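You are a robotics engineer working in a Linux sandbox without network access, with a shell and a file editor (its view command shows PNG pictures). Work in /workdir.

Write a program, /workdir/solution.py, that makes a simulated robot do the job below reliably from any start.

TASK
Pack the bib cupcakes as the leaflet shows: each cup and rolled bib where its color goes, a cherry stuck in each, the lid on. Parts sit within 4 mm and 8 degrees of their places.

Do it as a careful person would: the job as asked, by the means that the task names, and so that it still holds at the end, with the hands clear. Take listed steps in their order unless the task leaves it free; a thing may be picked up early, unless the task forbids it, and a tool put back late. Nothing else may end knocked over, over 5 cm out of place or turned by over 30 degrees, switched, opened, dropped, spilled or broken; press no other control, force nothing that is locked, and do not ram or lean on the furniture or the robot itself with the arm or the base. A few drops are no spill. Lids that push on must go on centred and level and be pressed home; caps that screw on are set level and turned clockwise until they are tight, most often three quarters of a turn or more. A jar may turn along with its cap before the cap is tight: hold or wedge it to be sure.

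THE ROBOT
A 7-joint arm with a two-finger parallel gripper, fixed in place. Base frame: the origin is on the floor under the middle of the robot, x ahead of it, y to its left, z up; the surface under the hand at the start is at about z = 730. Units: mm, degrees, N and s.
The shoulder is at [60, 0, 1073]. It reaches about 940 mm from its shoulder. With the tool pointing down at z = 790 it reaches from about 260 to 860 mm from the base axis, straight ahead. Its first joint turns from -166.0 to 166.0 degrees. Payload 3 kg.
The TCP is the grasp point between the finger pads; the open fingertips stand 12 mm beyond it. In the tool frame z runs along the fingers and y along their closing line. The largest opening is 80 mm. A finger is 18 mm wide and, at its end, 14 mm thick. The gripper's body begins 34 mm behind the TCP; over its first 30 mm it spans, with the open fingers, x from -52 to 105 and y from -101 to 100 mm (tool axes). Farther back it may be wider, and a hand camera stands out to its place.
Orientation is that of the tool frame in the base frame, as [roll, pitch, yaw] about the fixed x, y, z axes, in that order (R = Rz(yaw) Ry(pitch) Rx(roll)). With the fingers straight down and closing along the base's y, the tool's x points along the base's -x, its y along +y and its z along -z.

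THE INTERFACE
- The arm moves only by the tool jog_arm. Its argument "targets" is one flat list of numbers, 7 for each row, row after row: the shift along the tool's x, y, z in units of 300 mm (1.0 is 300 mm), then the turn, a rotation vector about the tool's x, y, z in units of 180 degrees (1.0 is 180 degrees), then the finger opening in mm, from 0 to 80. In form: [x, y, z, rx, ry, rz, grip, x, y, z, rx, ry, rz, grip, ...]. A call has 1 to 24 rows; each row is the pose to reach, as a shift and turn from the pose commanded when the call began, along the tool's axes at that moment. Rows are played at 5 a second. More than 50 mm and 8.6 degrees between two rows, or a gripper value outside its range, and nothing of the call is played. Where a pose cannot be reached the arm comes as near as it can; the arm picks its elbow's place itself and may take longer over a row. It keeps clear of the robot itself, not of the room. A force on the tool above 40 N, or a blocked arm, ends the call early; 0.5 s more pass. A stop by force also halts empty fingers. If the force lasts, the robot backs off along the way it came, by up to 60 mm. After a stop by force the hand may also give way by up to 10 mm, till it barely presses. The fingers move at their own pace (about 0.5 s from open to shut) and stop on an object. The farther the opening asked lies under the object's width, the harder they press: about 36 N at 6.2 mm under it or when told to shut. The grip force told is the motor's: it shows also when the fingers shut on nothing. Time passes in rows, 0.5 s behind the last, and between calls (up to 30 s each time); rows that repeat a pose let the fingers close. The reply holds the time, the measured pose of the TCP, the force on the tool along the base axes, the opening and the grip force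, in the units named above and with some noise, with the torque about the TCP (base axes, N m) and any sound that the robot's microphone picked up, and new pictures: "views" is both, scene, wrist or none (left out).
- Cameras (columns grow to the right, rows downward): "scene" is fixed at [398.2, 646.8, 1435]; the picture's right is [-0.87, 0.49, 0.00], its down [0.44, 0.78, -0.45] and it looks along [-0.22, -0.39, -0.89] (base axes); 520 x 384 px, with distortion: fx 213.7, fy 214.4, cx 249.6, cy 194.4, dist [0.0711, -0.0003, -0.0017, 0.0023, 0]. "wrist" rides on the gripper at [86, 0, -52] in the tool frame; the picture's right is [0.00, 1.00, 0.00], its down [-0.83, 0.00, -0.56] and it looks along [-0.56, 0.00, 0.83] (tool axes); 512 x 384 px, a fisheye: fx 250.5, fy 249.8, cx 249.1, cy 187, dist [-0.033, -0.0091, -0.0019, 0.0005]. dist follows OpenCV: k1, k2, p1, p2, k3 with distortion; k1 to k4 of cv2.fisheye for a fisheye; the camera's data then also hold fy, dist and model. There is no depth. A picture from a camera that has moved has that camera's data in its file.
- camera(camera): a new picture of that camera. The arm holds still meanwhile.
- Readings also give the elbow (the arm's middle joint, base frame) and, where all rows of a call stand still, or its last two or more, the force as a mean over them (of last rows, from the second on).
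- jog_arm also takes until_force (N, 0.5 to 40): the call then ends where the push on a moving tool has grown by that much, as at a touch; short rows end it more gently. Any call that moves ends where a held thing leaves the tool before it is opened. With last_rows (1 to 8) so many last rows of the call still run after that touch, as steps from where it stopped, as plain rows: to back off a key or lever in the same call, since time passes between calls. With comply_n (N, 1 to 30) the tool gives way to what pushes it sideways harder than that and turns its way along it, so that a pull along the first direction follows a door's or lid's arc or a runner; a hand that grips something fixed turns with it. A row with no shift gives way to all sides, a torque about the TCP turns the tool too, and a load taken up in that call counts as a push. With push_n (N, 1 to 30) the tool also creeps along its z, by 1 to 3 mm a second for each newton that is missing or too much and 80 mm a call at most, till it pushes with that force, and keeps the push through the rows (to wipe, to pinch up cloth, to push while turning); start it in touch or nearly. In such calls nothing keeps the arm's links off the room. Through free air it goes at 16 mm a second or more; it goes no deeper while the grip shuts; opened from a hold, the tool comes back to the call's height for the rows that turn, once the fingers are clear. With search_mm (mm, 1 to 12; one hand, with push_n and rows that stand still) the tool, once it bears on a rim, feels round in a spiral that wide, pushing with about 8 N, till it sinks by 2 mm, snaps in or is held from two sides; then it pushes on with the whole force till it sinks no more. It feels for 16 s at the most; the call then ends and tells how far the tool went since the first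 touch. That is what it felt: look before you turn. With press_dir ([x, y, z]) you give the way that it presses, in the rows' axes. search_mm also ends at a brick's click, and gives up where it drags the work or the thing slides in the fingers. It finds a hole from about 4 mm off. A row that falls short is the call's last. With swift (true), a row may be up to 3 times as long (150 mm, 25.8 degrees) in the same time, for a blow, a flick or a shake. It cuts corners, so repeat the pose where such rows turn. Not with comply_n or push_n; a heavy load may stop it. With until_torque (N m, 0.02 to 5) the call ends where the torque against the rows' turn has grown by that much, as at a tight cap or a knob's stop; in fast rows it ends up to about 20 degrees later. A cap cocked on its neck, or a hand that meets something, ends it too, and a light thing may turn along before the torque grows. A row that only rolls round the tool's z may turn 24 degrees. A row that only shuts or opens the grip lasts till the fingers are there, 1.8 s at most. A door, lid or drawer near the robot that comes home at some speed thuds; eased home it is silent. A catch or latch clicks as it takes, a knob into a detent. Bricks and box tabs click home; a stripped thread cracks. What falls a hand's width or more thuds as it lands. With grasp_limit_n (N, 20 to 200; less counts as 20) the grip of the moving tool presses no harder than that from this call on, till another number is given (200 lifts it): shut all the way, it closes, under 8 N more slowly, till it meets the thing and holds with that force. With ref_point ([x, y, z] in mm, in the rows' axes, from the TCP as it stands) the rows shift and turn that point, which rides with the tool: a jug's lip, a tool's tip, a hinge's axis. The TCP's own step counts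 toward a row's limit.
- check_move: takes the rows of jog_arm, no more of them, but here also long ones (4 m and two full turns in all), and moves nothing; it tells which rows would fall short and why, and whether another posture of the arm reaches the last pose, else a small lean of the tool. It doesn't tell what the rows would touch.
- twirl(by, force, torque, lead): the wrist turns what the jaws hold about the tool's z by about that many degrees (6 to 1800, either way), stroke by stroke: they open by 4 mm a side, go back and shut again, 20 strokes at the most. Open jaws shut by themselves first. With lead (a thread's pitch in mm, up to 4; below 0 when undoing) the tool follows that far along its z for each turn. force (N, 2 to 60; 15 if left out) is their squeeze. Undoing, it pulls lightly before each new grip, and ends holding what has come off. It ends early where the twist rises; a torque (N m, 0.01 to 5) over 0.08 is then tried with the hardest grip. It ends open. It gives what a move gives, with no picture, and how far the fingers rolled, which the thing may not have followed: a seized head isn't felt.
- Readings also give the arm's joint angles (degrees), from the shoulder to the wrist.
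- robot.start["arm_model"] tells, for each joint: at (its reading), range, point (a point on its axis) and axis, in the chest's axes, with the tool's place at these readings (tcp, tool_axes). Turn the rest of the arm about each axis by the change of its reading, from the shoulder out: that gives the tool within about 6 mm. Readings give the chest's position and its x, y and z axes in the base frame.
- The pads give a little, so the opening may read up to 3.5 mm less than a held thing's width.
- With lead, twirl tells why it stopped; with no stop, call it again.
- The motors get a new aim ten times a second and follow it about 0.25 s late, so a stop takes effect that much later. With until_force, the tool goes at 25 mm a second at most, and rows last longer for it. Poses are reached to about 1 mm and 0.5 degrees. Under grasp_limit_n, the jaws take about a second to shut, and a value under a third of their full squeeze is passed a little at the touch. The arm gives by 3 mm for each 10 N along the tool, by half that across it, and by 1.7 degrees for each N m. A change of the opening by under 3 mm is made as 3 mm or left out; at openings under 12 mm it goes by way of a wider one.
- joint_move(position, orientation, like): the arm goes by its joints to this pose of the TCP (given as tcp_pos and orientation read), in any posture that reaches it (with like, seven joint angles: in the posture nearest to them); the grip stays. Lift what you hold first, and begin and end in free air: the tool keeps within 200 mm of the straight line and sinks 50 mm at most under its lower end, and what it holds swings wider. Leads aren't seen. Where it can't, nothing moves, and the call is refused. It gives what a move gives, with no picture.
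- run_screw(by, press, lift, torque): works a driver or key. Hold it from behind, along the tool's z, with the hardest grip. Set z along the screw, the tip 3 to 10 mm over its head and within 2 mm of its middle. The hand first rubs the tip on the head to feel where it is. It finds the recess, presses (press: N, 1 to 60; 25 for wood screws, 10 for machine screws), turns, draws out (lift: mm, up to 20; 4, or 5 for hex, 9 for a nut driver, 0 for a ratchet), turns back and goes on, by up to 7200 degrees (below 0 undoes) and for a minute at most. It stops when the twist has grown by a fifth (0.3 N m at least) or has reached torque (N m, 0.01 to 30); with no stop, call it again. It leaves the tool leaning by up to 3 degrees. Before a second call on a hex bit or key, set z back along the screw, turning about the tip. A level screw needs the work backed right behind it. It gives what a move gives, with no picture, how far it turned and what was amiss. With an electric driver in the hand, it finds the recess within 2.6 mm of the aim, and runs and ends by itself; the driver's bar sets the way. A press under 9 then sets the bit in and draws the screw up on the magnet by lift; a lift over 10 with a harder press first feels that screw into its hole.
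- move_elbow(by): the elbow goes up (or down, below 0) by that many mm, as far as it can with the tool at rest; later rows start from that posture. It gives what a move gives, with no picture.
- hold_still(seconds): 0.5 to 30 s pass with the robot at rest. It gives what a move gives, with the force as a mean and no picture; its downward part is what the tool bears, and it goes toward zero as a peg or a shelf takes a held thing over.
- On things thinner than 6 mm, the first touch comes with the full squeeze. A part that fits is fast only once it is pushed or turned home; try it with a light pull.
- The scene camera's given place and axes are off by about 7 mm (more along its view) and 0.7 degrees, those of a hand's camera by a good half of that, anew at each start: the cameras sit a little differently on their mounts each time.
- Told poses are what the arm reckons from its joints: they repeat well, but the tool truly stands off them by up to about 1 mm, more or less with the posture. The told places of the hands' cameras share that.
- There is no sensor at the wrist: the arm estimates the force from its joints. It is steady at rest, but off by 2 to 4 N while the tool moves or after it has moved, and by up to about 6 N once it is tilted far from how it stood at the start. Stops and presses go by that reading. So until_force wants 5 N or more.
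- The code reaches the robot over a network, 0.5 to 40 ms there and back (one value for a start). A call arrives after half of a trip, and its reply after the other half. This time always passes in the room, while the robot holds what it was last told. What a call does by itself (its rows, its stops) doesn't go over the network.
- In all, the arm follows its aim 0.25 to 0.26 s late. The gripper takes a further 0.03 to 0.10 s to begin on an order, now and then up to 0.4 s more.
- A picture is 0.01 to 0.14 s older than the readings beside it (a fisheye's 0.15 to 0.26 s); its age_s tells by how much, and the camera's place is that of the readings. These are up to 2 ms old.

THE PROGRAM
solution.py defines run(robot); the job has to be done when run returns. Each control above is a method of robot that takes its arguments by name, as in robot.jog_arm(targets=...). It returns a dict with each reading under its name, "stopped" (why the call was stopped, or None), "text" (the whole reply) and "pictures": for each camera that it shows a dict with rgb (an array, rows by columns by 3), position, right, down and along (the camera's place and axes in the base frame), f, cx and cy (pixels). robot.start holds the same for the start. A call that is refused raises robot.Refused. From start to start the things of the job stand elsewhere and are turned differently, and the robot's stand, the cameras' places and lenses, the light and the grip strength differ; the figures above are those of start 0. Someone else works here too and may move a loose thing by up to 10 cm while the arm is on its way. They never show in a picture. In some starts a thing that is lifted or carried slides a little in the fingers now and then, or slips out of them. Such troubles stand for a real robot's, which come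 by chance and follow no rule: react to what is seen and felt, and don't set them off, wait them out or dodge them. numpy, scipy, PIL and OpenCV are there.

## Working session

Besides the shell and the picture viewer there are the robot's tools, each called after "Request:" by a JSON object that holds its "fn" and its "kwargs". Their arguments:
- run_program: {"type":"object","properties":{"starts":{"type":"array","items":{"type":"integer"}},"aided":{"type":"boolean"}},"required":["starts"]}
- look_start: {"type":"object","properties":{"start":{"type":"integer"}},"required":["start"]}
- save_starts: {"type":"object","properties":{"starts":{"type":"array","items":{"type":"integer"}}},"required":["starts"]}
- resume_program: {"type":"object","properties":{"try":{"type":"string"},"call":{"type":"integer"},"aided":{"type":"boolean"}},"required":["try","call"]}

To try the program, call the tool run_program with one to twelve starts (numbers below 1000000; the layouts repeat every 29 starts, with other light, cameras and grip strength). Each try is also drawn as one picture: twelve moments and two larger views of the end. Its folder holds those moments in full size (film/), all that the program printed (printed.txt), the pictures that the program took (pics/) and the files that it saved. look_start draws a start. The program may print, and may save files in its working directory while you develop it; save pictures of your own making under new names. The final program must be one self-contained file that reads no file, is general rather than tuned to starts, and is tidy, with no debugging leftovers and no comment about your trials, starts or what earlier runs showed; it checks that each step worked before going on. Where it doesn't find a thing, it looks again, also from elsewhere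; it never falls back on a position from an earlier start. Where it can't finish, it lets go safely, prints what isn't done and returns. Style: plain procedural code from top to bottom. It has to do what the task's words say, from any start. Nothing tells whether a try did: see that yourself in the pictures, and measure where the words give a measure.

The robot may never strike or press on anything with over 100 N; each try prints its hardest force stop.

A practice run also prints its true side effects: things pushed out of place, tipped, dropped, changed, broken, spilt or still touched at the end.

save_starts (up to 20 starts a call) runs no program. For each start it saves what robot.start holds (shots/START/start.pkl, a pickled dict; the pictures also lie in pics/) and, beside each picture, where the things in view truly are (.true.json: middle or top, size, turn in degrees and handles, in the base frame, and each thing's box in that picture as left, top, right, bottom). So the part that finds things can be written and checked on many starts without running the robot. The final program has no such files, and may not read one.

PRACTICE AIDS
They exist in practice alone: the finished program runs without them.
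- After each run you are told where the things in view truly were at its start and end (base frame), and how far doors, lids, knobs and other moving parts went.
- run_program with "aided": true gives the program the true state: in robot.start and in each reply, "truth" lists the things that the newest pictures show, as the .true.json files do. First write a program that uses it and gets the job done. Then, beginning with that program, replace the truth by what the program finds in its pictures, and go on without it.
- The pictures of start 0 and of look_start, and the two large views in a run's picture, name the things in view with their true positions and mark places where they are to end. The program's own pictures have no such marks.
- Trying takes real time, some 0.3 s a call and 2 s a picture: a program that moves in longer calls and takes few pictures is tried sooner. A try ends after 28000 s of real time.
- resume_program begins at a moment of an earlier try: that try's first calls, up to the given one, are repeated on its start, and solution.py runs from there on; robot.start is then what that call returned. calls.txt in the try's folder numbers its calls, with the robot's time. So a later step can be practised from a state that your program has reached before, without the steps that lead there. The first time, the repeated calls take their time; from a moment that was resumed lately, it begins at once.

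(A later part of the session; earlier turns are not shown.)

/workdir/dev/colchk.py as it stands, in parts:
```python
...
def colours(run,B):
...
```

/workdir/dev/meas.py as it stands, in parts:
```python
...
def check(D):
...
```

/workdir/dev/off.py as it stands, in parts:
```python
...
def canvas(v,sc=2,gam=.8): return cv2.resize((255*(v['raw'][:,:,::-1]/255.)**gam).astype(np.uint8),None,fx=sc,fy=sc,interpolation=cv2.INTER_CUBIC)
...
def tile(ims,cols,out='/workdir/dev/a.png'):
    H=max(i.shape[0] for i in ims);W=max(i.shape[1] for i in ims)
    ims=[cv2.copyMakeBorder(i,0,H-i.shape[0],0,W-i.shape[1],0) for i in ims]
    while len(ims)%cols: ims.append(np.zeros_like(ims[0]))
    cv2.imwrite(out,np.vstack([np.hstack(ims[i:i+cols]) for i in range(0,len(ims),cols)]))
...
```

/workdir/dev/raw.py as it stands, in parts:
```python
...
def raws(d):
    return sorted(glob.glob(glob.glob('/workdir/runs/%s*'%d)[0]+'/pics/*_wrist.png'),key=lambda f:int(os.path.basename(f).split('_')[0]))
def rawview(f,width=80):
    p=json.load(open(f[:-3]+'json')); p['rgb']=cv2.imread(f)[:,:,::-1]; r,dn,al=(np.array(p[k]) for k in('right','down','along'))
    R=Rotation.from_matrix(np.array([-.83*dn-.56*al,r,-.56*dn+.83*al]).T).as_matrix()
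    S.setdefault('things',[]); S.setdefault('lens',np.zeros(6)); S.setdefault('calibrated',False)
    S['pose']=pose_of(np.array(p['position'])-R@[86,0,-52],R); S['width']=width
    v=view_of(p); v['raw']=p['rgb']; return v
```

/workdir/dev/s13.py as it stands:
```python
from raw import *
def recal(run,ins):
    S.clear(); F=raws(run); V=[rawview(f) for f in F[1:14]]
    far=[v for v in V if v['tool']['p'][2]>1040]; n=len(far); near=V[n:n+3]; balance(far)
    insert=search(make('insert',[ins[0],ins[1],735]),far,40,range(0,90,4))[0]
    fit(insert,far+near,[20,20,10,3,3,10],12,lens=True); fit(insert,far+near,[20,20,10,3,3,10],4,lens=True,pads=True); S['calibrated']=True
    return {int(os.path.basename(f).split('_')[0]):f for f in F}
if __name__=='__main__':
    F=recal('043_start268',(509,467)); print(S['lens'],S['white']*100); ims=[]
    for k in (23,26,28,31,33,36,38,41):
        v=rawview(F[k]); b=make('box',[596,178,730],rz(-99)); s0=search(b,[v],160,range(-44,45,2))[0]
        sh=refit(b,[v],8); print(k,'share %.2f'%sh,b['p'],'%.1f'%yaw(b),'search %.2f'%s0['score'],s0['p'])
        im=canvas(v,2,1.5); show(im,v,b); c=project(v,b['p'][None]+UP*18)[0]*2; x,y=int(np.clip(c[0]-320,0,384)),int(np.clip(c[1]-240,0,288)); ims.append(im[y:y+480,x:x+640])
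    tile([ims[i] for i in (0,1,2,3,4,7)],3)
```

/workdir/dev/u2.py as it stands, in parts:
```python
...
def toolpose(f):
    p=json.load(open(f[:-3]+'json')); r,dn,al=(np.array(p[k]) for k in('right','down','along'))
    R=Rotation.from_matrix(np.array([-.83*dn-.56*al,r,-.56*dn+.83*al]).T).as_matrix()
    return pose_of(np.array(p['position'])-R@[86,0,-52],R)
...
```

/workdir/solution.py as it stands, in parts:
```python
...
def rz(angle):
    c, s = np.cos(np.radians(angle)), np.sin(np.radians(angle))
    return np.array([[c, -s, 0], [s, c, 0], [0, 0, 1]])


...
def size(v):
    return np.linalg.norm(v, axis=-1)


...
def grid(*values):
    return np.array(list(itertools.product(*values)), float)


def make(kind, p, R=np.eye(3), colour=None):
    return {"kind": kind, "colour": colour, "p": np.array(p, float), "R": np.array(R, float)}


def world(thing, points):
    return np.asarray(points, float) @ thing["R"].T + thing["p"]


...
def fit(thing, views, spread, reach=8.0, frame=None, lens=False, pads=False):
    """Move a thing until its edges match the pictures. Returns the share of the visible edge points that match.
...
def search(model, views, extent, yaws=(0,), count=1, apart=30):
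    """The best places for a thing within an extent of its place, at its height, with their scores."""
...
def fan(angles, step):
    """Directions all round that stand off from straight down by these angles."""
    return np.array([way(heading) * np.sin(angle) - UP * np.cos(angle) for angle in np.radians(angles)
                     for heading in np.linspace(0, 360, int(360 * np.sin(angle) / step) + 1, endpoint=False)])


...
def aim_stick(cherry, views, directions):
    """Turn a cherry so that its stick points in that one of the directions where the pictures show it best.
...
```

Request:
{"fn": "run_program", "kwargs": {"starts": [340,341,342,343,344,345,346,347,348,349,350,353]}}

```text
start 340: the program ran to its end; ended at 901 s after 417 calls; force stops 0; side effects: none; picture: runs/054_start340/film.png
truly, at the start (base frame, mm): cupcake box middle [368.0, 540.0, 748.0], turned 114.0 degrees; card insert middle [19.0, 727.0, 757.0], turned 48.0 degrees; clear lid middle [209.0, 805.0, 783.0], turned -38.0 degrees; baking cup middle [401.0, 306.0, 754.0], turned -45.0 degrees; rolled bib middle [593.0, 380.0, 763.0], turned -45.0 degrees; baking cup middle [518.0, 189.0, 754.0], turned -45.0 degrees; rolled bib middle [467.0, 373.0, 763.0], turned 25.0 degrees; felt cherry pick middle [654.0, 289.0, 741.0], turned 107.0 degrees; baking cup middle [526.0, 314.0, 754.0], turned -45.0 degrees; rolled bib middle [460.0, 247.0, 763.0], turned 95.0 degrees; felt cherry pick middle [655.0, 439.0, 741.0], turned -49.0 degrees; baking cup middle [534.0, 439.0, 754.0], turned -45.0 degrees; rolled bib middle [578.0, 234.0, 763.0], turned -16.0 degrees; felt cherry pick middle [652.0, 363.0, 741.0], turned -138.0 degrees
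truly, at the end (base frame, mm): cupcake box middle [367.0, 540.0, 748.0], turned 114.0 degrees; card insert middle [368.0, 540.0, 758.0], turned 114.0 degrees; clear lid middle [367.0, 539.0, 800.0], turned -66.0 degrees; baking cup middle [348.0, 486.0, 753.0], turned -52.0 degrees; rolled bib middle [347.0, 486.0, 765.0], turned -51.0 degrees; felt cherry pick middle [347.0, 485.0, 791.0], turned -155.0 degrees; baking cup middle [315.0, 561.0, 753.0], turned -35.0 degrees; rolled bib middle [315.0, 563.0, 765.0], turned 20.0 degrees; felt cherry pick middle [314.0, 562.0, 791.0], turned -14.0 degrees; baking cup middle [421.0, 519.0, 753.0], turned -81.0 degrees; rolled bib middle [420.0, 518.0, 765.0], turned 90.0 degrees; felt cherry pick middle [387.0, 593.0, 791.0], turned -143.0 degrees; baking cup middle [388.0, 594.0, 753.0], turned -98.0 degrees; rolled bib middle [388.0, 593.0, 765.0], turned -9.0 degrees; felt cherry pick middle [420.0, 518.0, 791.0], turned -141.0 degrees; bib tray middle [555.0, 343.0, 739.0], turned -45.0 degrees
The box is packed.

start 341: the program ran to its end; ended at 647 s after 326 calls; force stops 0; side effects: none; picture: runs/054_start341/film.png
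truly, at the start (base frame, mm): cupcake box middle [357.0, 578.0, 748.0], turned 115.0 degrees; card insert middle [100.0, 693.0, 759.0], turned -45.0 degrees; clear lid middle [238.0, 829.0, 783.0], turned -45.0 degrees; baking cup middle [436.0, 342.0, 754.0], turned -45.0 degrees; rolled bib middle [628.0, 416.0, 763.0], turned -45.0 degrees; felt cherry pick middle [625.0, 535.0, 757.0], turned -45.0 degrees; baking cup middle [560.0, 205.0, 754.0], turned 107.0 degrees; rolled bib middle [503.0, 408.0, 763.0], turned 25.0 degrees; felt cherry pick middle [666.0, 494.0, 757.0], turned -45.0 degrees; baking cup middle [561.0, 349.0, 754.0], turned -45.0 degrees; rolled bib middle [495.0, 283.0, 763.0], turned 95.0 degrees; felt cherry pick middle [707.0, 453.0, 757.0], turned -45.0 degrees; baking cup middle [574.0, 499.0, 754.0], turned 59.0 degrees; rolled bib middle [654.0, 337.0, 763.0], turned 114.0 degrees; felt cherry pick middle [686.0, 389.0, 741.0], turned 38.0 degrees; bib tray middle [590.0, 378.0, 739.0], turned -45.0 degrees
truly, at the end (base frame, mm): cupcake box middle [356.0, 578.0, 748.0], turned 116.0 degrees; card insert middle [356.0, 578.0, 758.0], turned -64.0 degrees; clear lid middle [355.0, 578.0, 800.0], turned -64.0 degrees; baking cup middle [375.0, 632.0, 753.0], turned 12.0 degrees; rolled bib middle [337.0, 524.0, 765.0], turned -49.0 degrees; felt cherry pick middle [409.0, 557.0, 791.0], turned -50.0 degrees; baking cup middle [409.0, 558.0, 753.0], turned 39.0 degrees; rolled bib middle [300.0, 597.0, 765.0], turned 20.0 degrees; felt cherry pick middle [337.0, 523.0, 791.0], turned -49.0 degrees; baking cup middle [301.0, 597.0, 753.0], turned -35.0 degrees; rolled bib middle [409.0, 558.0, 765.0], turned 89.0 degrees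; felt cherry pick middle [375.0, 633.0, 791.0], turned -48.0 degrees; baking cup middle [337.0, 523.0, 753.0], turned 51.0 degrees; rolled bib middle [375.0, 634.0, 765.0], turned 112.0 degrees; felt cherry pick middle [300.0, 597.0, 791.0], turned -80.0 degrees; bib tray middle [590.0, 378.0, 739.0], turned -45.0 degrees
Trouble: the blue bib is not where it was.
The box is packed.

start 342: the program ran to its end; ended at 707 s after 344 calls; force stops 0; side effects: none; picture: runs/054_start342/film.png
truly, at the start (base frame, mm): cupcake box middle [488.0, 506.0, 748.0], turned -150.0 degrees; card insert middle [233.0, 582.0, 757.0], turned 49.0 degrees; clear lid middle [323.0, 750.0, 783.0], turned -45.0 degrees; baking cup middle [542.0, 235.0, 754.0], turned -45.0 degrees; rolled bib middle [734.0, 310.0, 763.0], turned -45.0 degrees; felt cherry pick middle [731.0, 429.0, 757.0], turned -45.0 degrees; baking cup middle [660.0, 118.0, 754.0], turned -45.0 degrees; rolled bib middle [609.0, 302.0, 763.0], turned 25.0 degrees; felt cherry pick middle [806.0, 275.0, 741.0], turned 175.0 degrees; baking cup middle [668.0, 243.0, 754.0], turned -45.0 degrees; rolled bib middle [619.0, 182.0, 763.0], turned -20.0 degrees; felt cherry pick middle [813.0, 347.0, 757.0], turned -45.0 degrees; baking cup middle [675.0, 368.0, 754.0], turned -45.0 degrees; rolled bib middle [723.0, 170.0, 763.0], turned -24.0 degrees; felt cherry pick middle [771.0, 227.0, 741.0], turned -158.0 degrees; bib tray middle [697.0, 272.0, 739.0], turned -45.0 degrees
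truly, at the end (base frame, mm): cupcake box middle [489.0, 506.0, 748.0], turned -151.0 degrees; card insert middle [488.0, 506.0, 758.0], turned 29.0 degrees; clear lid middle [489.0, 507.0, 800.0], turned -61.0 degrees; baking cup middle [433.0, 523.0, 753.0], turned -32.0 degrees; rolled bib middle [543.0, 491.0, 765.0], turned -45.0 degrees; felt cherry pick middle [431.0, 523.0, 791.0], turned -46.0 degrees; baking cup middle [504.0, 562.0, 753.0], turned -29.0 degrees; rolled bib middle [472.0, 450.0, 765.0], turned 26.0 degrees; felt cherry pick middle [473.0, 450.0, 791.0], turned -166.0 degrees; baking cup middle [473.0, 451.0, 753.0], turned 42.0 degrees; rolled bib middle [503.0, 562.0, 765.0], turned -20.0 degrees; felt cherry pick middle [503.0, 563.0, 791.0], turned -47.0 degrees; baking cup middle [544.0, 491.0, 753.0], turned -46.0 degrees; rolled bib middle [432.0, 523.0, 765.0], turned -23.0 degrees; felt cherry pick middle [543.0, 492.0, 791.0], turned -166.0 degrees; lid tray middle [257.0, 684.0, 736.0], turned -45.0 degrees
The box is packed.

start 343: the program ran to its end; ended at 660 s after 323 calls; force stops 0; side effects: none; picture: runs/054_start343/film.png
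truly, at the start (base frame, mm): cupcake box middle [370.0, 614.0, 748.0], turned -173.0 degrees; card insert middle [74.0, 725.0, 759.0], turned -49.0 degrees; clear lid middle [220.0, 851.0, 783.0], turned -49.0 degrees; baking cup middle [389.0, 373.0, 754.0], turned 26.0 degrees; rolled bib middle [593.0, 451.0, 763.0], turned -45.0 degrees; felt cherry pick middle [590.0, 570.0, 757.0], turned -45.0 degrees; baking cup middle [518.0, 260.0, 754.0], turned -45.0 degrees; rolled bib middle [467.0, 443.0, 763.0], turned 25.0 degrees; felt cherry pick middle [647.0, 396.0, 741.0], turned 50.0 degrees; baking cup middle [526.0, 385.0, 754.0], turned -45.0 degrees; rolled bib middle [460.0, 318.0, 763.0], turned 95.0 degrees; felt cherry pick middle [672.0, 488.0, 757.0], turned -45.0 degrees; baking cup middle [534.0, 510.0, 754.0], turned -45.0 degrees; rolled bib middle [585.0, 326.0, 763.0], turned 165.0 degrees; felt cherry pick middle [713.0, 447.0, 757.0], turned -45.0 degrees; lid tray middle [149.0, 789.0, 736.0], turned -49.0 degrees
truly, at the end (base frame, mm): cupcake box middle [371.0, 615.0, 748.0], turned -173.0 degrees; card insert middle [371.0, 615.0, 758.0], turned 7.0 degrees; clear lid middle [370.0, 615.0, 800.0], turned -83.0 degrees; baking cup middle [325.0, 652.0, 753.0], turned 158.0 degrees; rolled bib middle [417.0, 580.0, 765.0], turned -36.0 degrees; felt cherry pick middle [417.0, 579.0, 791.0], turned -39.0 degrees; baking cup middle [335.0, 570.0, 753.0], turned -9.0 degrees; rolled bib middle [334.0, 570.0, 765.0], turned 21.0 degrees; felt cherry pick middle [334.0, 571.0, 791.0], turned -131.0 degrees; baking cup middle [406.0, 661.0, 753.0], turned -39.0 degrees; rolled bib middle [406.0, 660.0, 765.0], turned 104.0 degrees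; felt cherry pick middle [324.0, 651.0, 791.0], turned -33.0 degrees; baking cup middle [416.0, 580.0, 753.0], turned -38.0 degrees; rolled bib middle [324.0, 652.0, 765.0], turned 160.0 degrees; bib tray middle [555.0, 414.0, 739.0], turned -45.0 degrees; lid tray middle [149.0, 789.0, 736.0], turned -49.0 degrees
The box is packed.

start 344: the program ran to its end; ended at 711 s after 348 calls; force stops 0; side effects: none; picture: runs/054_start344/film.png
truly, at the start (base frame, mm): cupcake box middle [484.0, 499.0, 748.0], turned -157.0 degrees; card insert middle [214.0, 606.0, 759.0], turned -48.0 degrees; clear lid middle [357.0, 735.0, 783.0], turned -48.0 degrees; baking cup middle [535.0, 238.0, 754.0], turned -46.0 degrees; rolled bib middle [745.0, 302.0, 763.0], turned 62.0 degrees; felt cherry pick middle [816.0, 268.0, 741.0], turned -20.0 degrees; baking cup middle [646.0, 93.0, 754.0], turned 161.0 degrees; rolled bib middle [602.0, 304.0, 763.0], turned 24.0 degrees; felt cherry pick middle [767.0, 388.0, 757.0], turned -46.0 degrees; baking cup middle [660.0, 244.0, 754.0], turned -46.0 degrees; rolled bib middle [605.0, 195.0, 763.0], turned 69.0 degrees; felt cherry pick middle [807.0, 346.0, 757.0], turned -46.0 degrees; baking cup middle [666.0, 348.0, 754.0], turned -31.0 degrees; rolled bib middle [706.0, 150.0, 763.0], turned -24.0 degrees
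truly, at the end (base frame, mm): cupcake box middle [485.0, 499.0, 748.0], turned -157.0 degrees; card insert middle [485.0, 499.0, 758.0], turned 23.0 degrees; clear lid middle [485.0, 500.0, 800.0], turned -67.0 degrees; baking cup middle [432.0, 521.0, 753.0], turned -98.0 degrees; rolled bib middle [538.0, 479.0, 765.0], turned 58.0 degrees; felt cherry pick middle [538.0, 478.0, 791.0], turned 92.0 degrees; baking cup middle [506.0, 552.0, 753.0], turned 168.0 degrees; rolled bib middle [462.0, 445.0, 765.0], turned 18.0 degrees; felt cherry pick middle [431.0, 521.0, 791.0], turned -54.0 degrees; baking cup middle [464.0, 446.0, 753.0], turned -39.0 degrees; rolled bib middle [505.0, 552.0, 765.0], turned 73.0 degrees; baking cup middle [539.0, 478.0, 753.0], turned -25.0 degrees; rolled bib middle [431.0, 522.0, 765.0], turned -30.0 degrees; felt cherry pick middle [463.0, 445.0, 791.0], turned -158.0 degrees; lid tray middle [287.0, 672.0, 736.0], turned -48.0 degrees; bib tray middle [689.0, 273.0, 739.0], turned -46.0 degrees
The box is packed.

start 345: the program ran to its end; ended at 633 s after 326 calls; force stops 0; side effects: none; picture: runs/054_start345/film.png
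truly, at the start (base frame, mm): cupcake box middle [374.0, 534.0, 748.0], turned 52.0 degrees; card insert middle [110.0, 704.0, 759.0], turned -50.0 degrees; clear lid middle [259.0, 827.0, 783.0], turned -50.0 degrees; baking cup middle [430.0, 325.0, 754.0], turned -45.0 degrees; rolled bib middle [680.0, 311.0, 763.0], turned 137.0 degrees; felt cherry pick middle [598.0, 371.0, 741.0], turned 69.0 degrees; baking cup middle [504.0, 259.0, 754.0], turned -35.0 degrees; rolled bib middle [482.0, 409.0, 763.0], turned -22.0 degrees; felt cherry pick middle [659.0, 481.0, 757.0], turned -45.0 degrees; baking cup middle [556.0, 334.0, 754.0], turned -45.0 degrees; rolled bib middle [620.0, 273.0, 763.0], turned -162.0 degrees; felt cherry pick middle [701.0, 440.0, 757.0], turned -45.0 degrees; baking cup middle [586.0, 458.0, 754.0], turned -3.0 degrees; rolled bib middle [665.0, 396.0, 763.0], turned 176.0 degrees; felt cherry pick middle [742.0, 399.0, 757.0], turned -45.0 degrees; bib tray middle [584.0, 363.0, 739.0], turned -45.0 degrees
truly, at the end (base frame, mm): cupcake box middle [373.0, 533.0, 748.0], turned 52.0 degrees; card insert middle [374.0, 533.0, 758.0], turned -128.0 degrees; clear lid middle [374.0, 533.0, 800.0], turned -38.0 degrees; baking cup middle [430.0, 539.0, 753.0], turned 50.0 degrees; rolled bib middle [316.0, 525.0, 765.0], turned 145.0 degrees; felt cherry pick middle [365.0, 589.0, 791.0], turned -139.0 degrees; baking cup middle [366.0, 590.0, 753.0], turned 49.0 degrees; rolled bib middle [366.0, 589.0, 765.0], turned -25.0 degrees; felt cherry pick middle [379.0, 477.0, 791.0], turned -32.0 degrees; baking cup middle [381.0, 477.0, 753.0], turned 53.0 degrees; rolled bib middle [380.0, 476.0, 765.0], turned -168.0 degrees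; felt cherry pick middle [316.0, 525.0, 791.0], turned -36.0 degrees; baking cup middle [317.0, 525.0, 753.0], turned -40.0 degrees; rolled bib middle [429.0, 540.0, 765.0], turned 169.0 degrees; felt cherry pick middle [430.0, 541.0, 791.0], turned -50.0 degrees; bib tray middle [584.0, 363.0, 739.0], turned -45.0 degrees
Trouble: the lid is not where it was.
The box is packed.

start 346: the program ran to its end; ended at 878 s after 416 calls; force stops 0; side effects: none; picture: runs/054_start346/film.png
truly, at the start (base frame, mm): cupcake box middle [479.0, 521.0, 748.0], turned -137.0 degrees; card insert middle [249.0, 641.0, 759.0], turned -42.0 degrees; clear lid middle [378.0, 785.0, 783.0], turned -42.0 degrees; baking cup middle [542.0, 306.0, 754.0], turned -45.0 degrees; rolled bib middle [757.0, 366.0, 763.0], turned 135.0 degrees; felt cherry pick middle [731.0, 500.0, 757.0], turned -45.0 degrees; baking cup middle [660.0, 189.0, 754.0], turned -45.0 degrees; rolled bib middle [605.0, 357.0, 763.0], turned -78.0 degrees; felt cherry pick middle [790.0, 306.0, 741.0], turned -99.0 degrees; baking cup middle [668.0, 314.0, 754.0], turned -45.0 degrees; rolled bib middle [612.0, 256.0, 763.0], turned -162.0 degrees; baking cup middle [686.0, 455.0, 754.0], turned -85.0 degrees; rolled bib middle [721.0, 240.0, 763.0], turned -37.0 degrees; felt cherry pick middle [835.0, 406.0, 741.0], turned 120.0 degrees
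truly, at the end (base frame, mm): cupcake box middle [478.0, 521.0, 748.0], turned -137.0 degrees; card insert middle [479.0, 521.0, 758.0], turned 43.0 degrees; clear lid middle [477.0, 521.0, 800.0], turned -47.0 degrees; baking cup middle [422.0, 522.0, 753.0], turned -91.0 degrees; rolled bib middle [536.0, 519.0, 765.0], turned 135.0 degrees; baking cup middle [481.0, 579.0, 753.0], turned -47.0 degrees; rolled bib middle [476.0, 462.0, 765.0], turned -80.0 degrees; felt cherry pick middle [421.0, 522.0, 791.0], turned -115.0 degrees; baking cup middle [477.0, 463.0, 753.0], turned -32.0 degrees; rolled bib middle [481.0, 578.0, 765.0], turned -167.0 degrees; felt cherry pick middle [536.0, 518.0, 791.0], turned -167.0 degrees; baking cup middle [537.0, 519.0, 753.0], turned -86.0 degrees; rolled bib middle [421.0, 521.0, 765.0], turned -39.0 degrees; felt cherry pick middle [475.0, 463.0, 791.0], turned -88.0 degrees; lid tray middle [315.0, 715.0, 736.0], turned -42.0 degrees; bib tray middle [696.0, 341.0, 739.0], turned -45.0 degrees
Trouble: the cherry was too far out.
Trouble: the cherry is not where it was.
The box is packed.

start 347: the program ran to its end; ended at 741 s after 352 calls; force stops 0; side effects: none; picture: runs/054_start347/film.png
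truly, at the start (base frame, mm): cupcake box middle [485.0, 597.0, 748.0], turned -135.0 degrees; card insert middle [139.0, 717.0, 757.0], turned 64.0 degrees; clear lid middle [332.0, 841.0, 783.0], turned -45.0 degrees; baking cup middle [517.0, 330.0, 754.0], turned -46.0 degrees; rolled bib middle [694.0, 383.0, 763.0], turned 54.0 degrees; felt cherry pick middle [729.0, 322.0, 741.0], turned -126.0 degrees; baking cup middle [633.0, 211.0, 754.0], turned -46.0 degrees; rolled bib middle [584.0, 395.0, 763.0], turned 24.0 degrees; felt cherry pick middle [690.0, 288.0, 741.0], turned -89.0 degrees; baking cup middle [642.0, 336.0, 754.0], turned -46.0 degrees; rolled bib middle [580.0, 296.0, 763.0], turned 129.0 degrees; felt cherry pick middle [743.0, 423.0, 741.0], turned 116.0 degrees; baking cup middle [651.0, 461.0, 754.0], turned -46.0 degrees; rolled bib middle [799.0, 341.0, 763.0], turned -81.0 degrees; felt cherry pick middle [830.0, 397.0, 757.0], turned -46.0 degrees; bib tray middle [671.0, 365.0, 739.0], turned -46.0 degrees
truly, at the end (base frame, mm): cupcake box middle [485.0, 596.0, 748.0], turned -135.0 degrees; card insert middle [484.0, 597.0, 758.0], turned 45.0 degrees; clear lid middle [485.0, 595.0, 800.0], turned 45.0 degrees; baking cup middle [426.0, 597.0, 753.0], turned -43.0 degrees; rolled bib middle [541.0, 596.0, 765.0], turned 54.0 degrees; felt cherry pick middle [540.0, 596.0, 791.0], turned -119.0 degrees; baking cup middle [485.0, 654.0, 753.0], turned -44.0 degrees; rolled bib middle [483.0, 539.0, 765.0], turned 23.0 degrees; felt cherry pick middle [425.0, 597.0, 791.0], turned -165.0 degrees; baking cup middle [483.0, 540.0, 753.0], turned 29.0 degrees; rolled bib middle [484.0, 654.0, 765.0], turned 128.0 degrees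; felt cherry pick middle [484.0, 538.0, 791.0], turned 90.0 degrees; baking cup middle [542.0, 597.0, 753.0], turned -46.0 degrees; rolled bib middle [425.0, 596.0, 765.0], turned -81.0 degrees; felt cherry pick middle [484.0, 653.0, 791.0], turned -61.0 degrees; bib tray middle [672.0, 365.0, 739.0], turned -46.0 degrees
The box is packed.

start 348: the program ran to its end; ended at 743 s after 365 calls; force stops 0; side effects: none; picture: runs/054_start348/film.png
truly, at the start (base frame, mm): cupcake box middle [387.0, 505.0, 748.0], turned 91.0 degrees; card insert middle [129.0, 689.0, 759.0], turned -44.0 degrees; clear lid middle [262.0, 828.0, 783.0], turned -44.0 degrees; baking cup middle [472.0, 306.0, 754.0], turned -45.0 degrees; rolled bib middle [663.0, 380.0, 763.0], turned -45.0 degrees; felt cherry pick middle [661.0, 499.0, 757.0], turned -45.0 degrees; baking cup middle [596.0, 185.0, 754.0], turned 56.0 degrees; rolled bib middle [564.0, 380.0, 763.0], turned 27.0 degrees; felt cherry pick middle [750.0, 338.0, 741.0], turned -16.0 degrees; baking cup middle [597.0, 314.0, 754.0], turned -45.0 degrees; rolled bib middle [530.0, 247.0, 763.0], turned 95.0 degrees; felt cherry pick middle [743.0, 418.0, 757.0], turned -45.0 degrees; baking cup middle [605.0, 439.0, 754.0], turned -45.0 degrees; rolled bib middle [681.0, 251.0, 763.0], turned -177.0 degrees; felt cherry pick middle [710.0, 325.0, 741.0], turned -103.0 degrees
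truly, at the end (base frame, mm): cupcake box middle [387.0, 505.0, 748.0], turned 91.0 degrees; card insert middle [388.0, 505.0, 758.0], turned -89.0 degrees; clear lid middle [387.0, 505.0, 800.0], turned -89.0 degrees; baking cup middle [427.0, 547.0, 753.0], turned -13.0 degrees; rolled bib middle [348.0, 463.0, 765.0], turned -38.0 degrees; felt cherry pick middle [429.0, 463.0, 791.0], turned -42.0 degrees; baking cup middle [429.0, 465.0, 753.0], turned 177.0 degrees; rolled bib middle [346.0, 544.0, 765.0], turned 28.0 degrees; felt cherry pick middle [347.0, 544.0, 791.0], turned -105.0 degrees; baking cup middle [346.0, 545.0, 753.0], turned -44.0 degrees; rolled bib middle [428.0, 464.0, 765.0], turned 96.0 degrees; felt cherry pick middle [427.0, 546.0, 791.0], turned -43.0 degrees; baking cup middle [349.0, 463.0, 753.0], turned -46.0 degrees; rolled bib middle [426.0, 546.0, 765.0], turned -175.0 degrees; felt cherry pick middle [347.0, 463.0, 791.0], turned -95.0 degrees; bib tray middle [626.0, 343.0, 739.0], turned -45.0 degrees
Trouble: the arm stopped: stopped in row 12: the held thing left the tool; the commanded pose is now the measured one.
The box is packed.

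start 349: the program ran to its end; ended at 815 s after 382 calls; force stops 0; side effects: none; picture: runs/054_start349/film.png
truly, at the start (base frame, mm): cupcake box middle [446.0, 438.0, 748.0], turned 128.0 degrees; card insert middle [110.0, 611.0, 757.0], turned 58.0 degrees; clear lid middle [334.0, 689.0, 783.0], turned -47.0 degrees; baking cup middle [496.0, 207.0, 754.0], turned -47.0 degrees; rolled bib middle [689.0, 276.0, 763.0], turned -47.0 degrees; felt cherry pick middle [690.0, 395.0, 757.0], turned -47.0 degrees; baking cup middle [610.0, 87.0, 754.0], turned -47.0 degrees; rolled bib middle [557.0, 282.0, 763.0], turned 9.0 degrees; baking cup middle [619.0, 228.0, 754.0], turned 7.0 degrees; rolled bib middle [550.0, 132.0, 763.0], turned 57.0 degrees; baking cup middle [632.0, 336.0, 754.0], turned -47.0 degrees; rolled bib middle [683.0, 168.0, 763.0], turned -102.0 degrees; lid tray middle [265.0, 625.0, 736.0], turned -47.0 degrees
truly, at the end (base frame, mm): cupcake box middle [446.0, 438.0, 748.0], turned 128.0 degrees; card insert middle [446.0, 438.0, 758.0], turned -52.0 degrees; clear lid middle [446.0, 438.0, 800.0], turned -52.0 degrees; baking cup middle [453.0, 495.0, 753.0], turned 37.0 degrees; rolled bib middle [438.0, 382.0, 765.0], turned -53.0 degrees; felt cherry pick middle [502.0, 430.0, 791.0], turned -54.0 degrees; baking cup middle [503.0, 430.0, 753.0], turned -55.0 degrees; rolled bib middle [390.0, 445.0, 765.0], turned 13.0 degrees; felt cherry pick middle [389.0, 445.0, 791.0], turned -166.0 degrees; baking cup middle [389.0, 445.0, 753.0], turned 13.0 degrees; rolled bib middle [502.0, 430.0, 765.0], turned 48.0 degrees; felt cherry pick middle [438.0, 383.0, 791.0], turned -170.0 degrees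; baking cup middle [439.0, 381.0, 753.0], turned -54.0 degrees; rolled bib middle [453.0, 495.0, 765.0], turned -107.0 degrees; felt cherry pick middle [452.0, 496.0, 791.0], turned -98.0 degrees; lid tray middle [265.0, 625.0, 736.0], turned -47.0 degrees
The box is packed.

start 350: the program ran to its end; ended at 836 s after 390 calls; force stops 0; side effects: none; picture: runs/054_start350/film.png
truly, at the start (base frame, mm): cupcake box middle [377.0, 544.0, 748.0], turned 170.0 degrees; card insert middle [123.0, 687.0, 759.0], turned -53.0 degrees; clear lid middle [277.0, 802.0, 783.0], turned -53.0 degrees; baking cup middle [467.0, 318.0, 754.0], turned 91.0 degrees; rolled bib middle [658.0, 366.0, 763.0], turned 65.0 degrees; felt cherry pick middle [620.0, 496.0, 741.0], turned 134.0 degrees; baking cup middle [606.0, 177.0, 754.0], turned -24.0 degrees; rolled bib middle [538.0, 373.0, 763.0], turned 25.0 degrees; felt cherry pick middle [686.0, 434.0, 741.0], turned -143.0 degrees; baking cup middle [597.0, 314.0, 754.0], turned -45.0 degrees; rolled bib middle [563.0, 242.0, 763.0], turned -146.0 degrees; felt cherry pick middle [699.0, 302.0, 741.0], turned 176.0 degrees; baking cup middle [605.0, 439.0, 754.0], turned -45.0 degrees; rolled bib middle [655.0, 255.0, 763.0], turned 165.0 degrees; felt cherry pick middle [734.0, 375.0, 741.0], turned -133.0 degrees; bib tray middle [626.0, 343.0, 739.0], turned -45.0 degrees
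truly, at the end (base frame, mm): cupcake box middle [377.0, 544.0, 748.0], turned 170.0 degrees; card insert middle [377.0, 544.0, 758.0], turned -10.0 degrees; clear lid middle [377.0, 545.0, 800.0], turned -10.0 degrees; baking cup middle [345.0, 592.0, 753.0], turned -161.0 degrees; rolled bib middle [409.0, 497.0, 765.0], turned 77.0 degrees; felt cherry pick middle [330.0, 512.0, 791.0], turned -133.0 degrees; baking cup middle [425.0, 577.0, 753.0], turned -31.0 degrees; rolled bib middle [330.0, 511.0, 765.0], turned 15.0 degrees; felt cherry pick middle [408.0, 498.0, 791.0], turned -135.0 degrees; baking cup middle [330.0, 512.0, 753.0], turned -8.0 degrees; rolled bib middle [424.0, 576.0, 765.0], turned -144.0 degrees; felt cherry pick middle [425.0, 577.0, 791.0], turned -116.0 degrees; baking cup middle [409.0, 497.0, 753.0], turned -25.0 degrees; rolled bib middle [344.0, 592.0, 765.0], turned 167.0 degrees; felt cherry pick middle [344.0, 592.0, 791.0], turned -113.0 degrees; lid tray middle [202.0, 746.0, 736.0], turned -53.0 degrees
Trouble: the grip on the pink bib failed.
The box is packed.

start 353: the program ran to its end; ended at 862 s after 391 calls; force stops 0; side effects: none; picture: runs/054_start353/film.png
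truly, at the start (base frame, mm): cupcake box middle [368.0, 553.0, 748.0], turned 107.0 degrees; card insert middle [172.0, 700.0, 759.0], turned -44.0 degrees; clear lid middle [306.0, 839.0, 783.0], turned -44.0 degrees; baking cup middle [507.0, 342.0, 754.0], turned -45.0 degrees; rolled bib middle [699.0, 416.0, 763.0], turned -45.0 degrees; felt cherry pick middle [768.0, 372.0, 741.0], turned 165.0 degrees; baking cup middle [615.0, 201.0, 754.0], turned -19.0 degrees; rolled bib middle [573.0, 408.0, 763.0], turned 25.0 degrees; felt cherry pick middle [682.0, 511.0, 741.0], turned 53.0 degrees; baking cup middle [632.0, 349.0, 754.0], turned -45.0 degrees; rolled bib middle [566.0, 283.0, 763.0], turned 95.0 degrees; felt cherry pick middle [743.0, 437.0, 741.0], turned -174.0 degrees; baking cup middle [643.0, 462.0, 754.0], turned 135.0 degrees; rolled bib middle [691.0, 291.0, 763.0], turned 165.0 degrees; felt cherry pick middle [713.0, 475.0, 741.0], turned 6.0 degrees
truly, at the end (base frame, mm): cupcake box middle [367.0, 552.0, 748.0], turned 107.0 degrees; card insert middle [368.0, 552.0, 758.0], turned -73.0 degrees; clear lid middle [367.0, 552.0, 800.0], turned -73.0 degrees; baking cup middle [394.0, 604.0, 753.0], turned 0.0 degrees; rolled bib middle [340.0, 502.0, 765.0], turned -42.0 degrees; felt cherry pick middle [417.0, 523.0, 791.0], turned -148.0 degrees; baking cup middle [418.0, 525.0, 753.0], turned 44.0 degrees; rolled bib middle [316.0, 579.0, 765.0], turned 25.0 degrees; felt cherry pick middle [316.0, 580.0, 791.0], turned 41.0 degrees; baking cup middle [317.0, 579.0, 753.0], turned -44.0 degrees; rolled bib middle [417.0, 524.0, 765.0], turned 98.0 degrees; felt cherry pick middle [393.0, 605.0, 791.0], turned -132.0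 degrees; baking cup middle [341.0, 502.0, 753.0], turned 136.0 degrees; rolled bib middle [393.0, 605.0, 765.0], turned 165.0 degrees; felt cherry pick middle [341.0, 502.0, 791.0], turned -171.0 degrees; lid tray middle [241.0, 772.0, 736.0], turned -44.0 degrees
The box is packed.
```

```bash
cd /workdir/dev; cat > m54.py <<'E'
from meas import check
D={
340:((367,540,114),(368,540,114),(367,539,-66),(348,486,315,561,421,519,388,594),(347,486,315,563,420,518,388,593),(347,485,314,562,387,593,420,518)),
341:((356,578,116),(356,578,-64),(355,578,-64),(375,632,409,558,301,597,337,523),(337,524,300,597,409,558,375,634),(409,557,337,523,375,633,300,597)),
342:((489,506,-151),(488,506,29),(489,507,-61),(433,523,504,562,473,451,544,491),(543,491,472,450,503,562,432,523),(431,523,473,450,503,563,543,492)),
343:((371,615,-173),(371,615,7),(370,615,-83),(325,652,335,570,406,661,416,580),(417,580,334,570,406,660,324,652),(417,579,334,571,324,651)),
344:((485,499,-157),(485,499,23),(485,500,-67),(432,521,506,552,464,446,539,478),(538,479,462,445,505,552,431,522),(538,478,431,521,463,445)),
345:((373,533,52),(374,533,-128),(374,533,-38),(430,539,366,590,381,477,317,525),(316,525,366,589,380,476,429,540),(365,589,379,477,316,525,430,541)),
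346:((478,521,-137),(479,521,43),(477,521,-47),(422,522,481,579,477,463,537,519),(536,519,476,462,481,578,421,521),(421,522,536,518,475,463)),
347:((485,596,-135),(484,597,45),(485,595,45),(426,597,485,654,483,540,542,597),(541,596,483,539,484,654,425,596),(540,596,425,597,484,538,484,653)),
348:((387,505,91),(388,505,-89),(387,505,-89),(427,547,429,465,346,545,349,463),(348,463,346,544,428,464,426,546),(429,463,347,544,427,546,347,463)),
349:((446,438,128),(446,438,-52),(446,438,-52),(453,495,503,430,389,445,439,381),(438,382,390,445,502,430,453,495),(502,430,389,445,438,383,452,496)),
350:((377,544,170),(377,544,-10),(377,545,-10),(345,592,425,577,330,512,409,497),(409,497,330,511,424,576,344,592),(330,512,408,498,425,577,344,592)),
353:((367,552,107),(368,552,-73),(367,552,-73),(394,604,418,525,317,579,341,502),(340,502,316,579,417,524,393,605),(417,523,316,580,393,605,341,502)),
}
check(D)
from colchk import *
colours('054',{k:v[0] for k,v in D.items()})
from s13 import recal
from u2 import toolpose
ims=[]
for n,ins,p in (343,(74,725),(406,660)),(344,(214,606),(505,552)),(346,(249,641),(481,578)):
    run='054_start%d'%n; F=raws(run); recal(run,ins); b=D[n][0]; box=make('box',[b[0],b[1],730],rz(b[2]))
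    slots=world(box,grid([-40.5,40.5],[-40.5,40.5],[73.7])); slot=slots[size(slots[:,:2]-p).argmin()]
    V=[rawview(f) for f in F if size(toolpose(f)[:2]-p)<8 and abs(toolpose(f)[2]-878)<7][-2:]
    c=max((search(make('cherry',[*p,803.7+z],colour='red'),V,20)[0] for z in range(-12,13,3)),key=lambda e:e['score']); fit(c,V,[4,4,4,.01,.01,.01],4)
    print(n,len(V),'off',c['p']-slot,'%.1f mm'%size(c['p']-slot),'stick mark %.2f'%aim_stick(c,V,fan(range(36,111,4),4)))
    ims+=[canvas(v,1,1.) for v in V+[rawview(F[-2])]]
tile(ims,3)
E
python m54.py; cd ..; cmp solution.py dev/clean_v5.py && echo "solution.py = clean v5"; grep -cE "pickle|open\(|truth|MISS" solution.py
```

```text
340 insert 1.0/0 deg lid 1.0/0 deg cups 1.6(4) bibs 2.9(4) cherries 1.6(4)
341 insert 0.0/0 deg lid 1.0/0 deg cups 1.8(4) bibs 1.9(4) cherries 2.6(4)
342 insert 1.0/0 deg lid 1.0/0 deg cups 1.5(4) bibs 2.3(4) cherries 3.2(4)
343 insert 0.0/0 deg lid 1.0/0 deg cups 1.9(4) bibs 2.5(4) cherries 2.1(3)
344 insert 0.0/0 deg lid 1.0/0 deg cups 1.0(4) bibs 1.8(4) cherries 1.0(3)
345 insert 1.0/0 deg lid 1.0/0 deg cups 1.3(4) bibs 1.0(4) cherries 1.3(4)
346 insert 1.0/0 deg lid 1.0/0 deg cups 1.8(4) bibs 2.0(4) cherries 1.3(3)
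347 insert 1.4/0 deg lid 1.0/0 deg cups 2.4(4) bibs 2.7(4) cherries 2.9(4)
348 insert 1.0/0 deg lid 0.0/0 deg cups 2.0(4) bibs 1.2(4) cherries 2.4(4)
349 insert 0.0/0 deg lid 0.0/0 deg cups 1.0(4) bibs 1.3(4) cherries 2.1(4)
350 insert 0.0/0 deg lid 1.0/0 deg cups 1.4(4) bibs 1.1(4) cherries 2.1(4)
353 insert 1.0/0 deg lid 0.0/0 deg cups 1.4(4) bibs 2.6(4) cherries 2.6(4)
340 {'bibs': ['green', 'blue', 'pink', 'yellow'], 'cups': ['brown', 'white', 'white', 'brown']} OK
341 {'bibs': ['green', 'blue', 'pink', 'yellow'], 'cups': ['brown', 'white', 'white', 'brown']} OK
342 {'bibs': ['green', 'blue', 'pink', 'yellow'], 'cups': ['brown', 'white', 'white', 'brown']} OK
343 {'bibs': ['green', 'blue', 'pink', 'yellow'], 'cups': ['brown', 'white', 'white', 'brown']} OK
344 {'bibs': ['green', 'blue', 'pink', 'yellow'], 'cups': ['brown', 'white', 'white', 'brown']} OK
345 {'bibs': ['green', 'blue', 'pink', 'yellow'], 'cups': ['brown', 'white', 'white', 'brown']} OK
346 {'bibs': ['green', 'blue', 'pink', 'yellow'], 'cups': ['brown', 'white', 'white', 'brown']} OK
347 {'bibs': ['green', 'blue', 'pink', 'yellow'], 'cups': ['brown', 'white', 'white', 'brown']} OK
348 {'bibs': ['green', 'blue', 'pink', 'yellow'], 'cups': ['brown', 'white', 'white', 'brown']} OK
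349 {'bibs': ['green', 'blue', 'pink', 'yellow'], 'cups': ['brown', 'white', 'white', 'brown']} OK
350 {'bibs': ['green', 'blue', 'pink', 'yellow'], 'cups': ['brown', 'white', 'white', 'brown']} OK
353 {'bibs': ['green', 'blue', 'pink', 'yellow'], 'cups': ['brown', 'white', 'white', 'brown']} OK
343 2 off [-1.3  -3.02  1.1 ] 3.5 mm stick mark 0.27
344 2 off [-1.58  1.93 -0.52] 2.5 mm stick mark 0.13
346 2 off [ 1.38 -2.18 -0.25] 2.6 mm stick mark 0.19
solution.py = clean v5
0
```

View /workdir/dev/a.png

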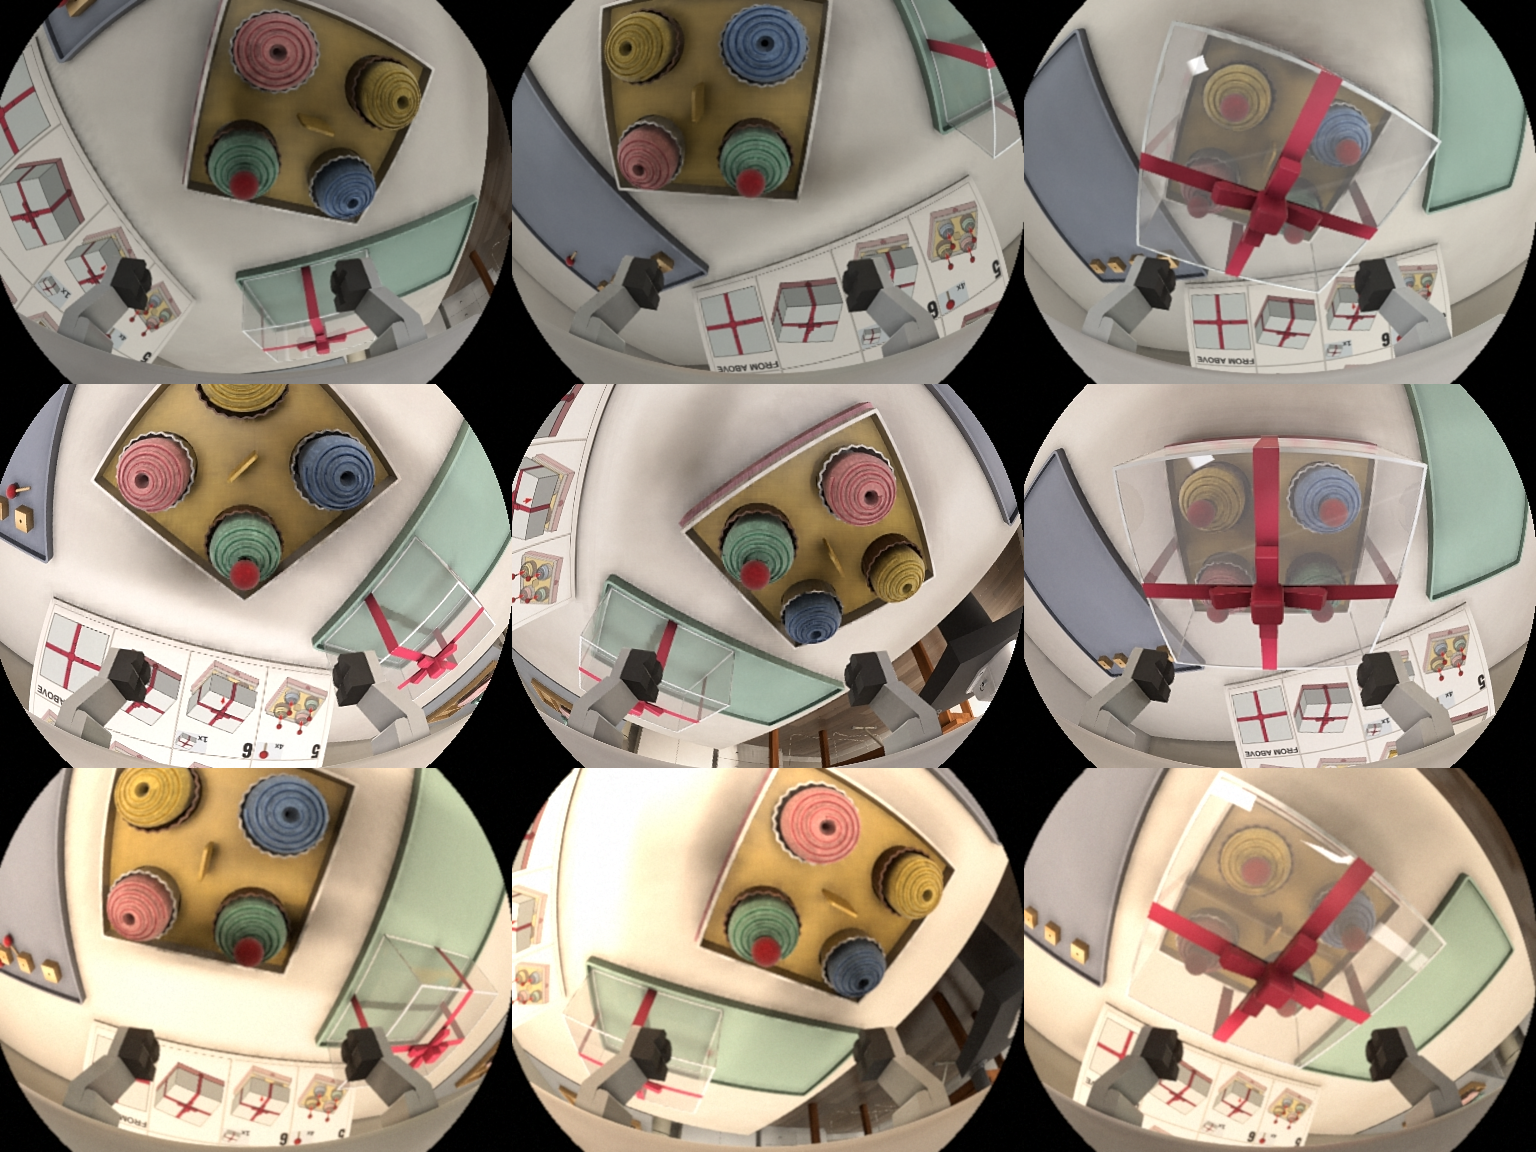

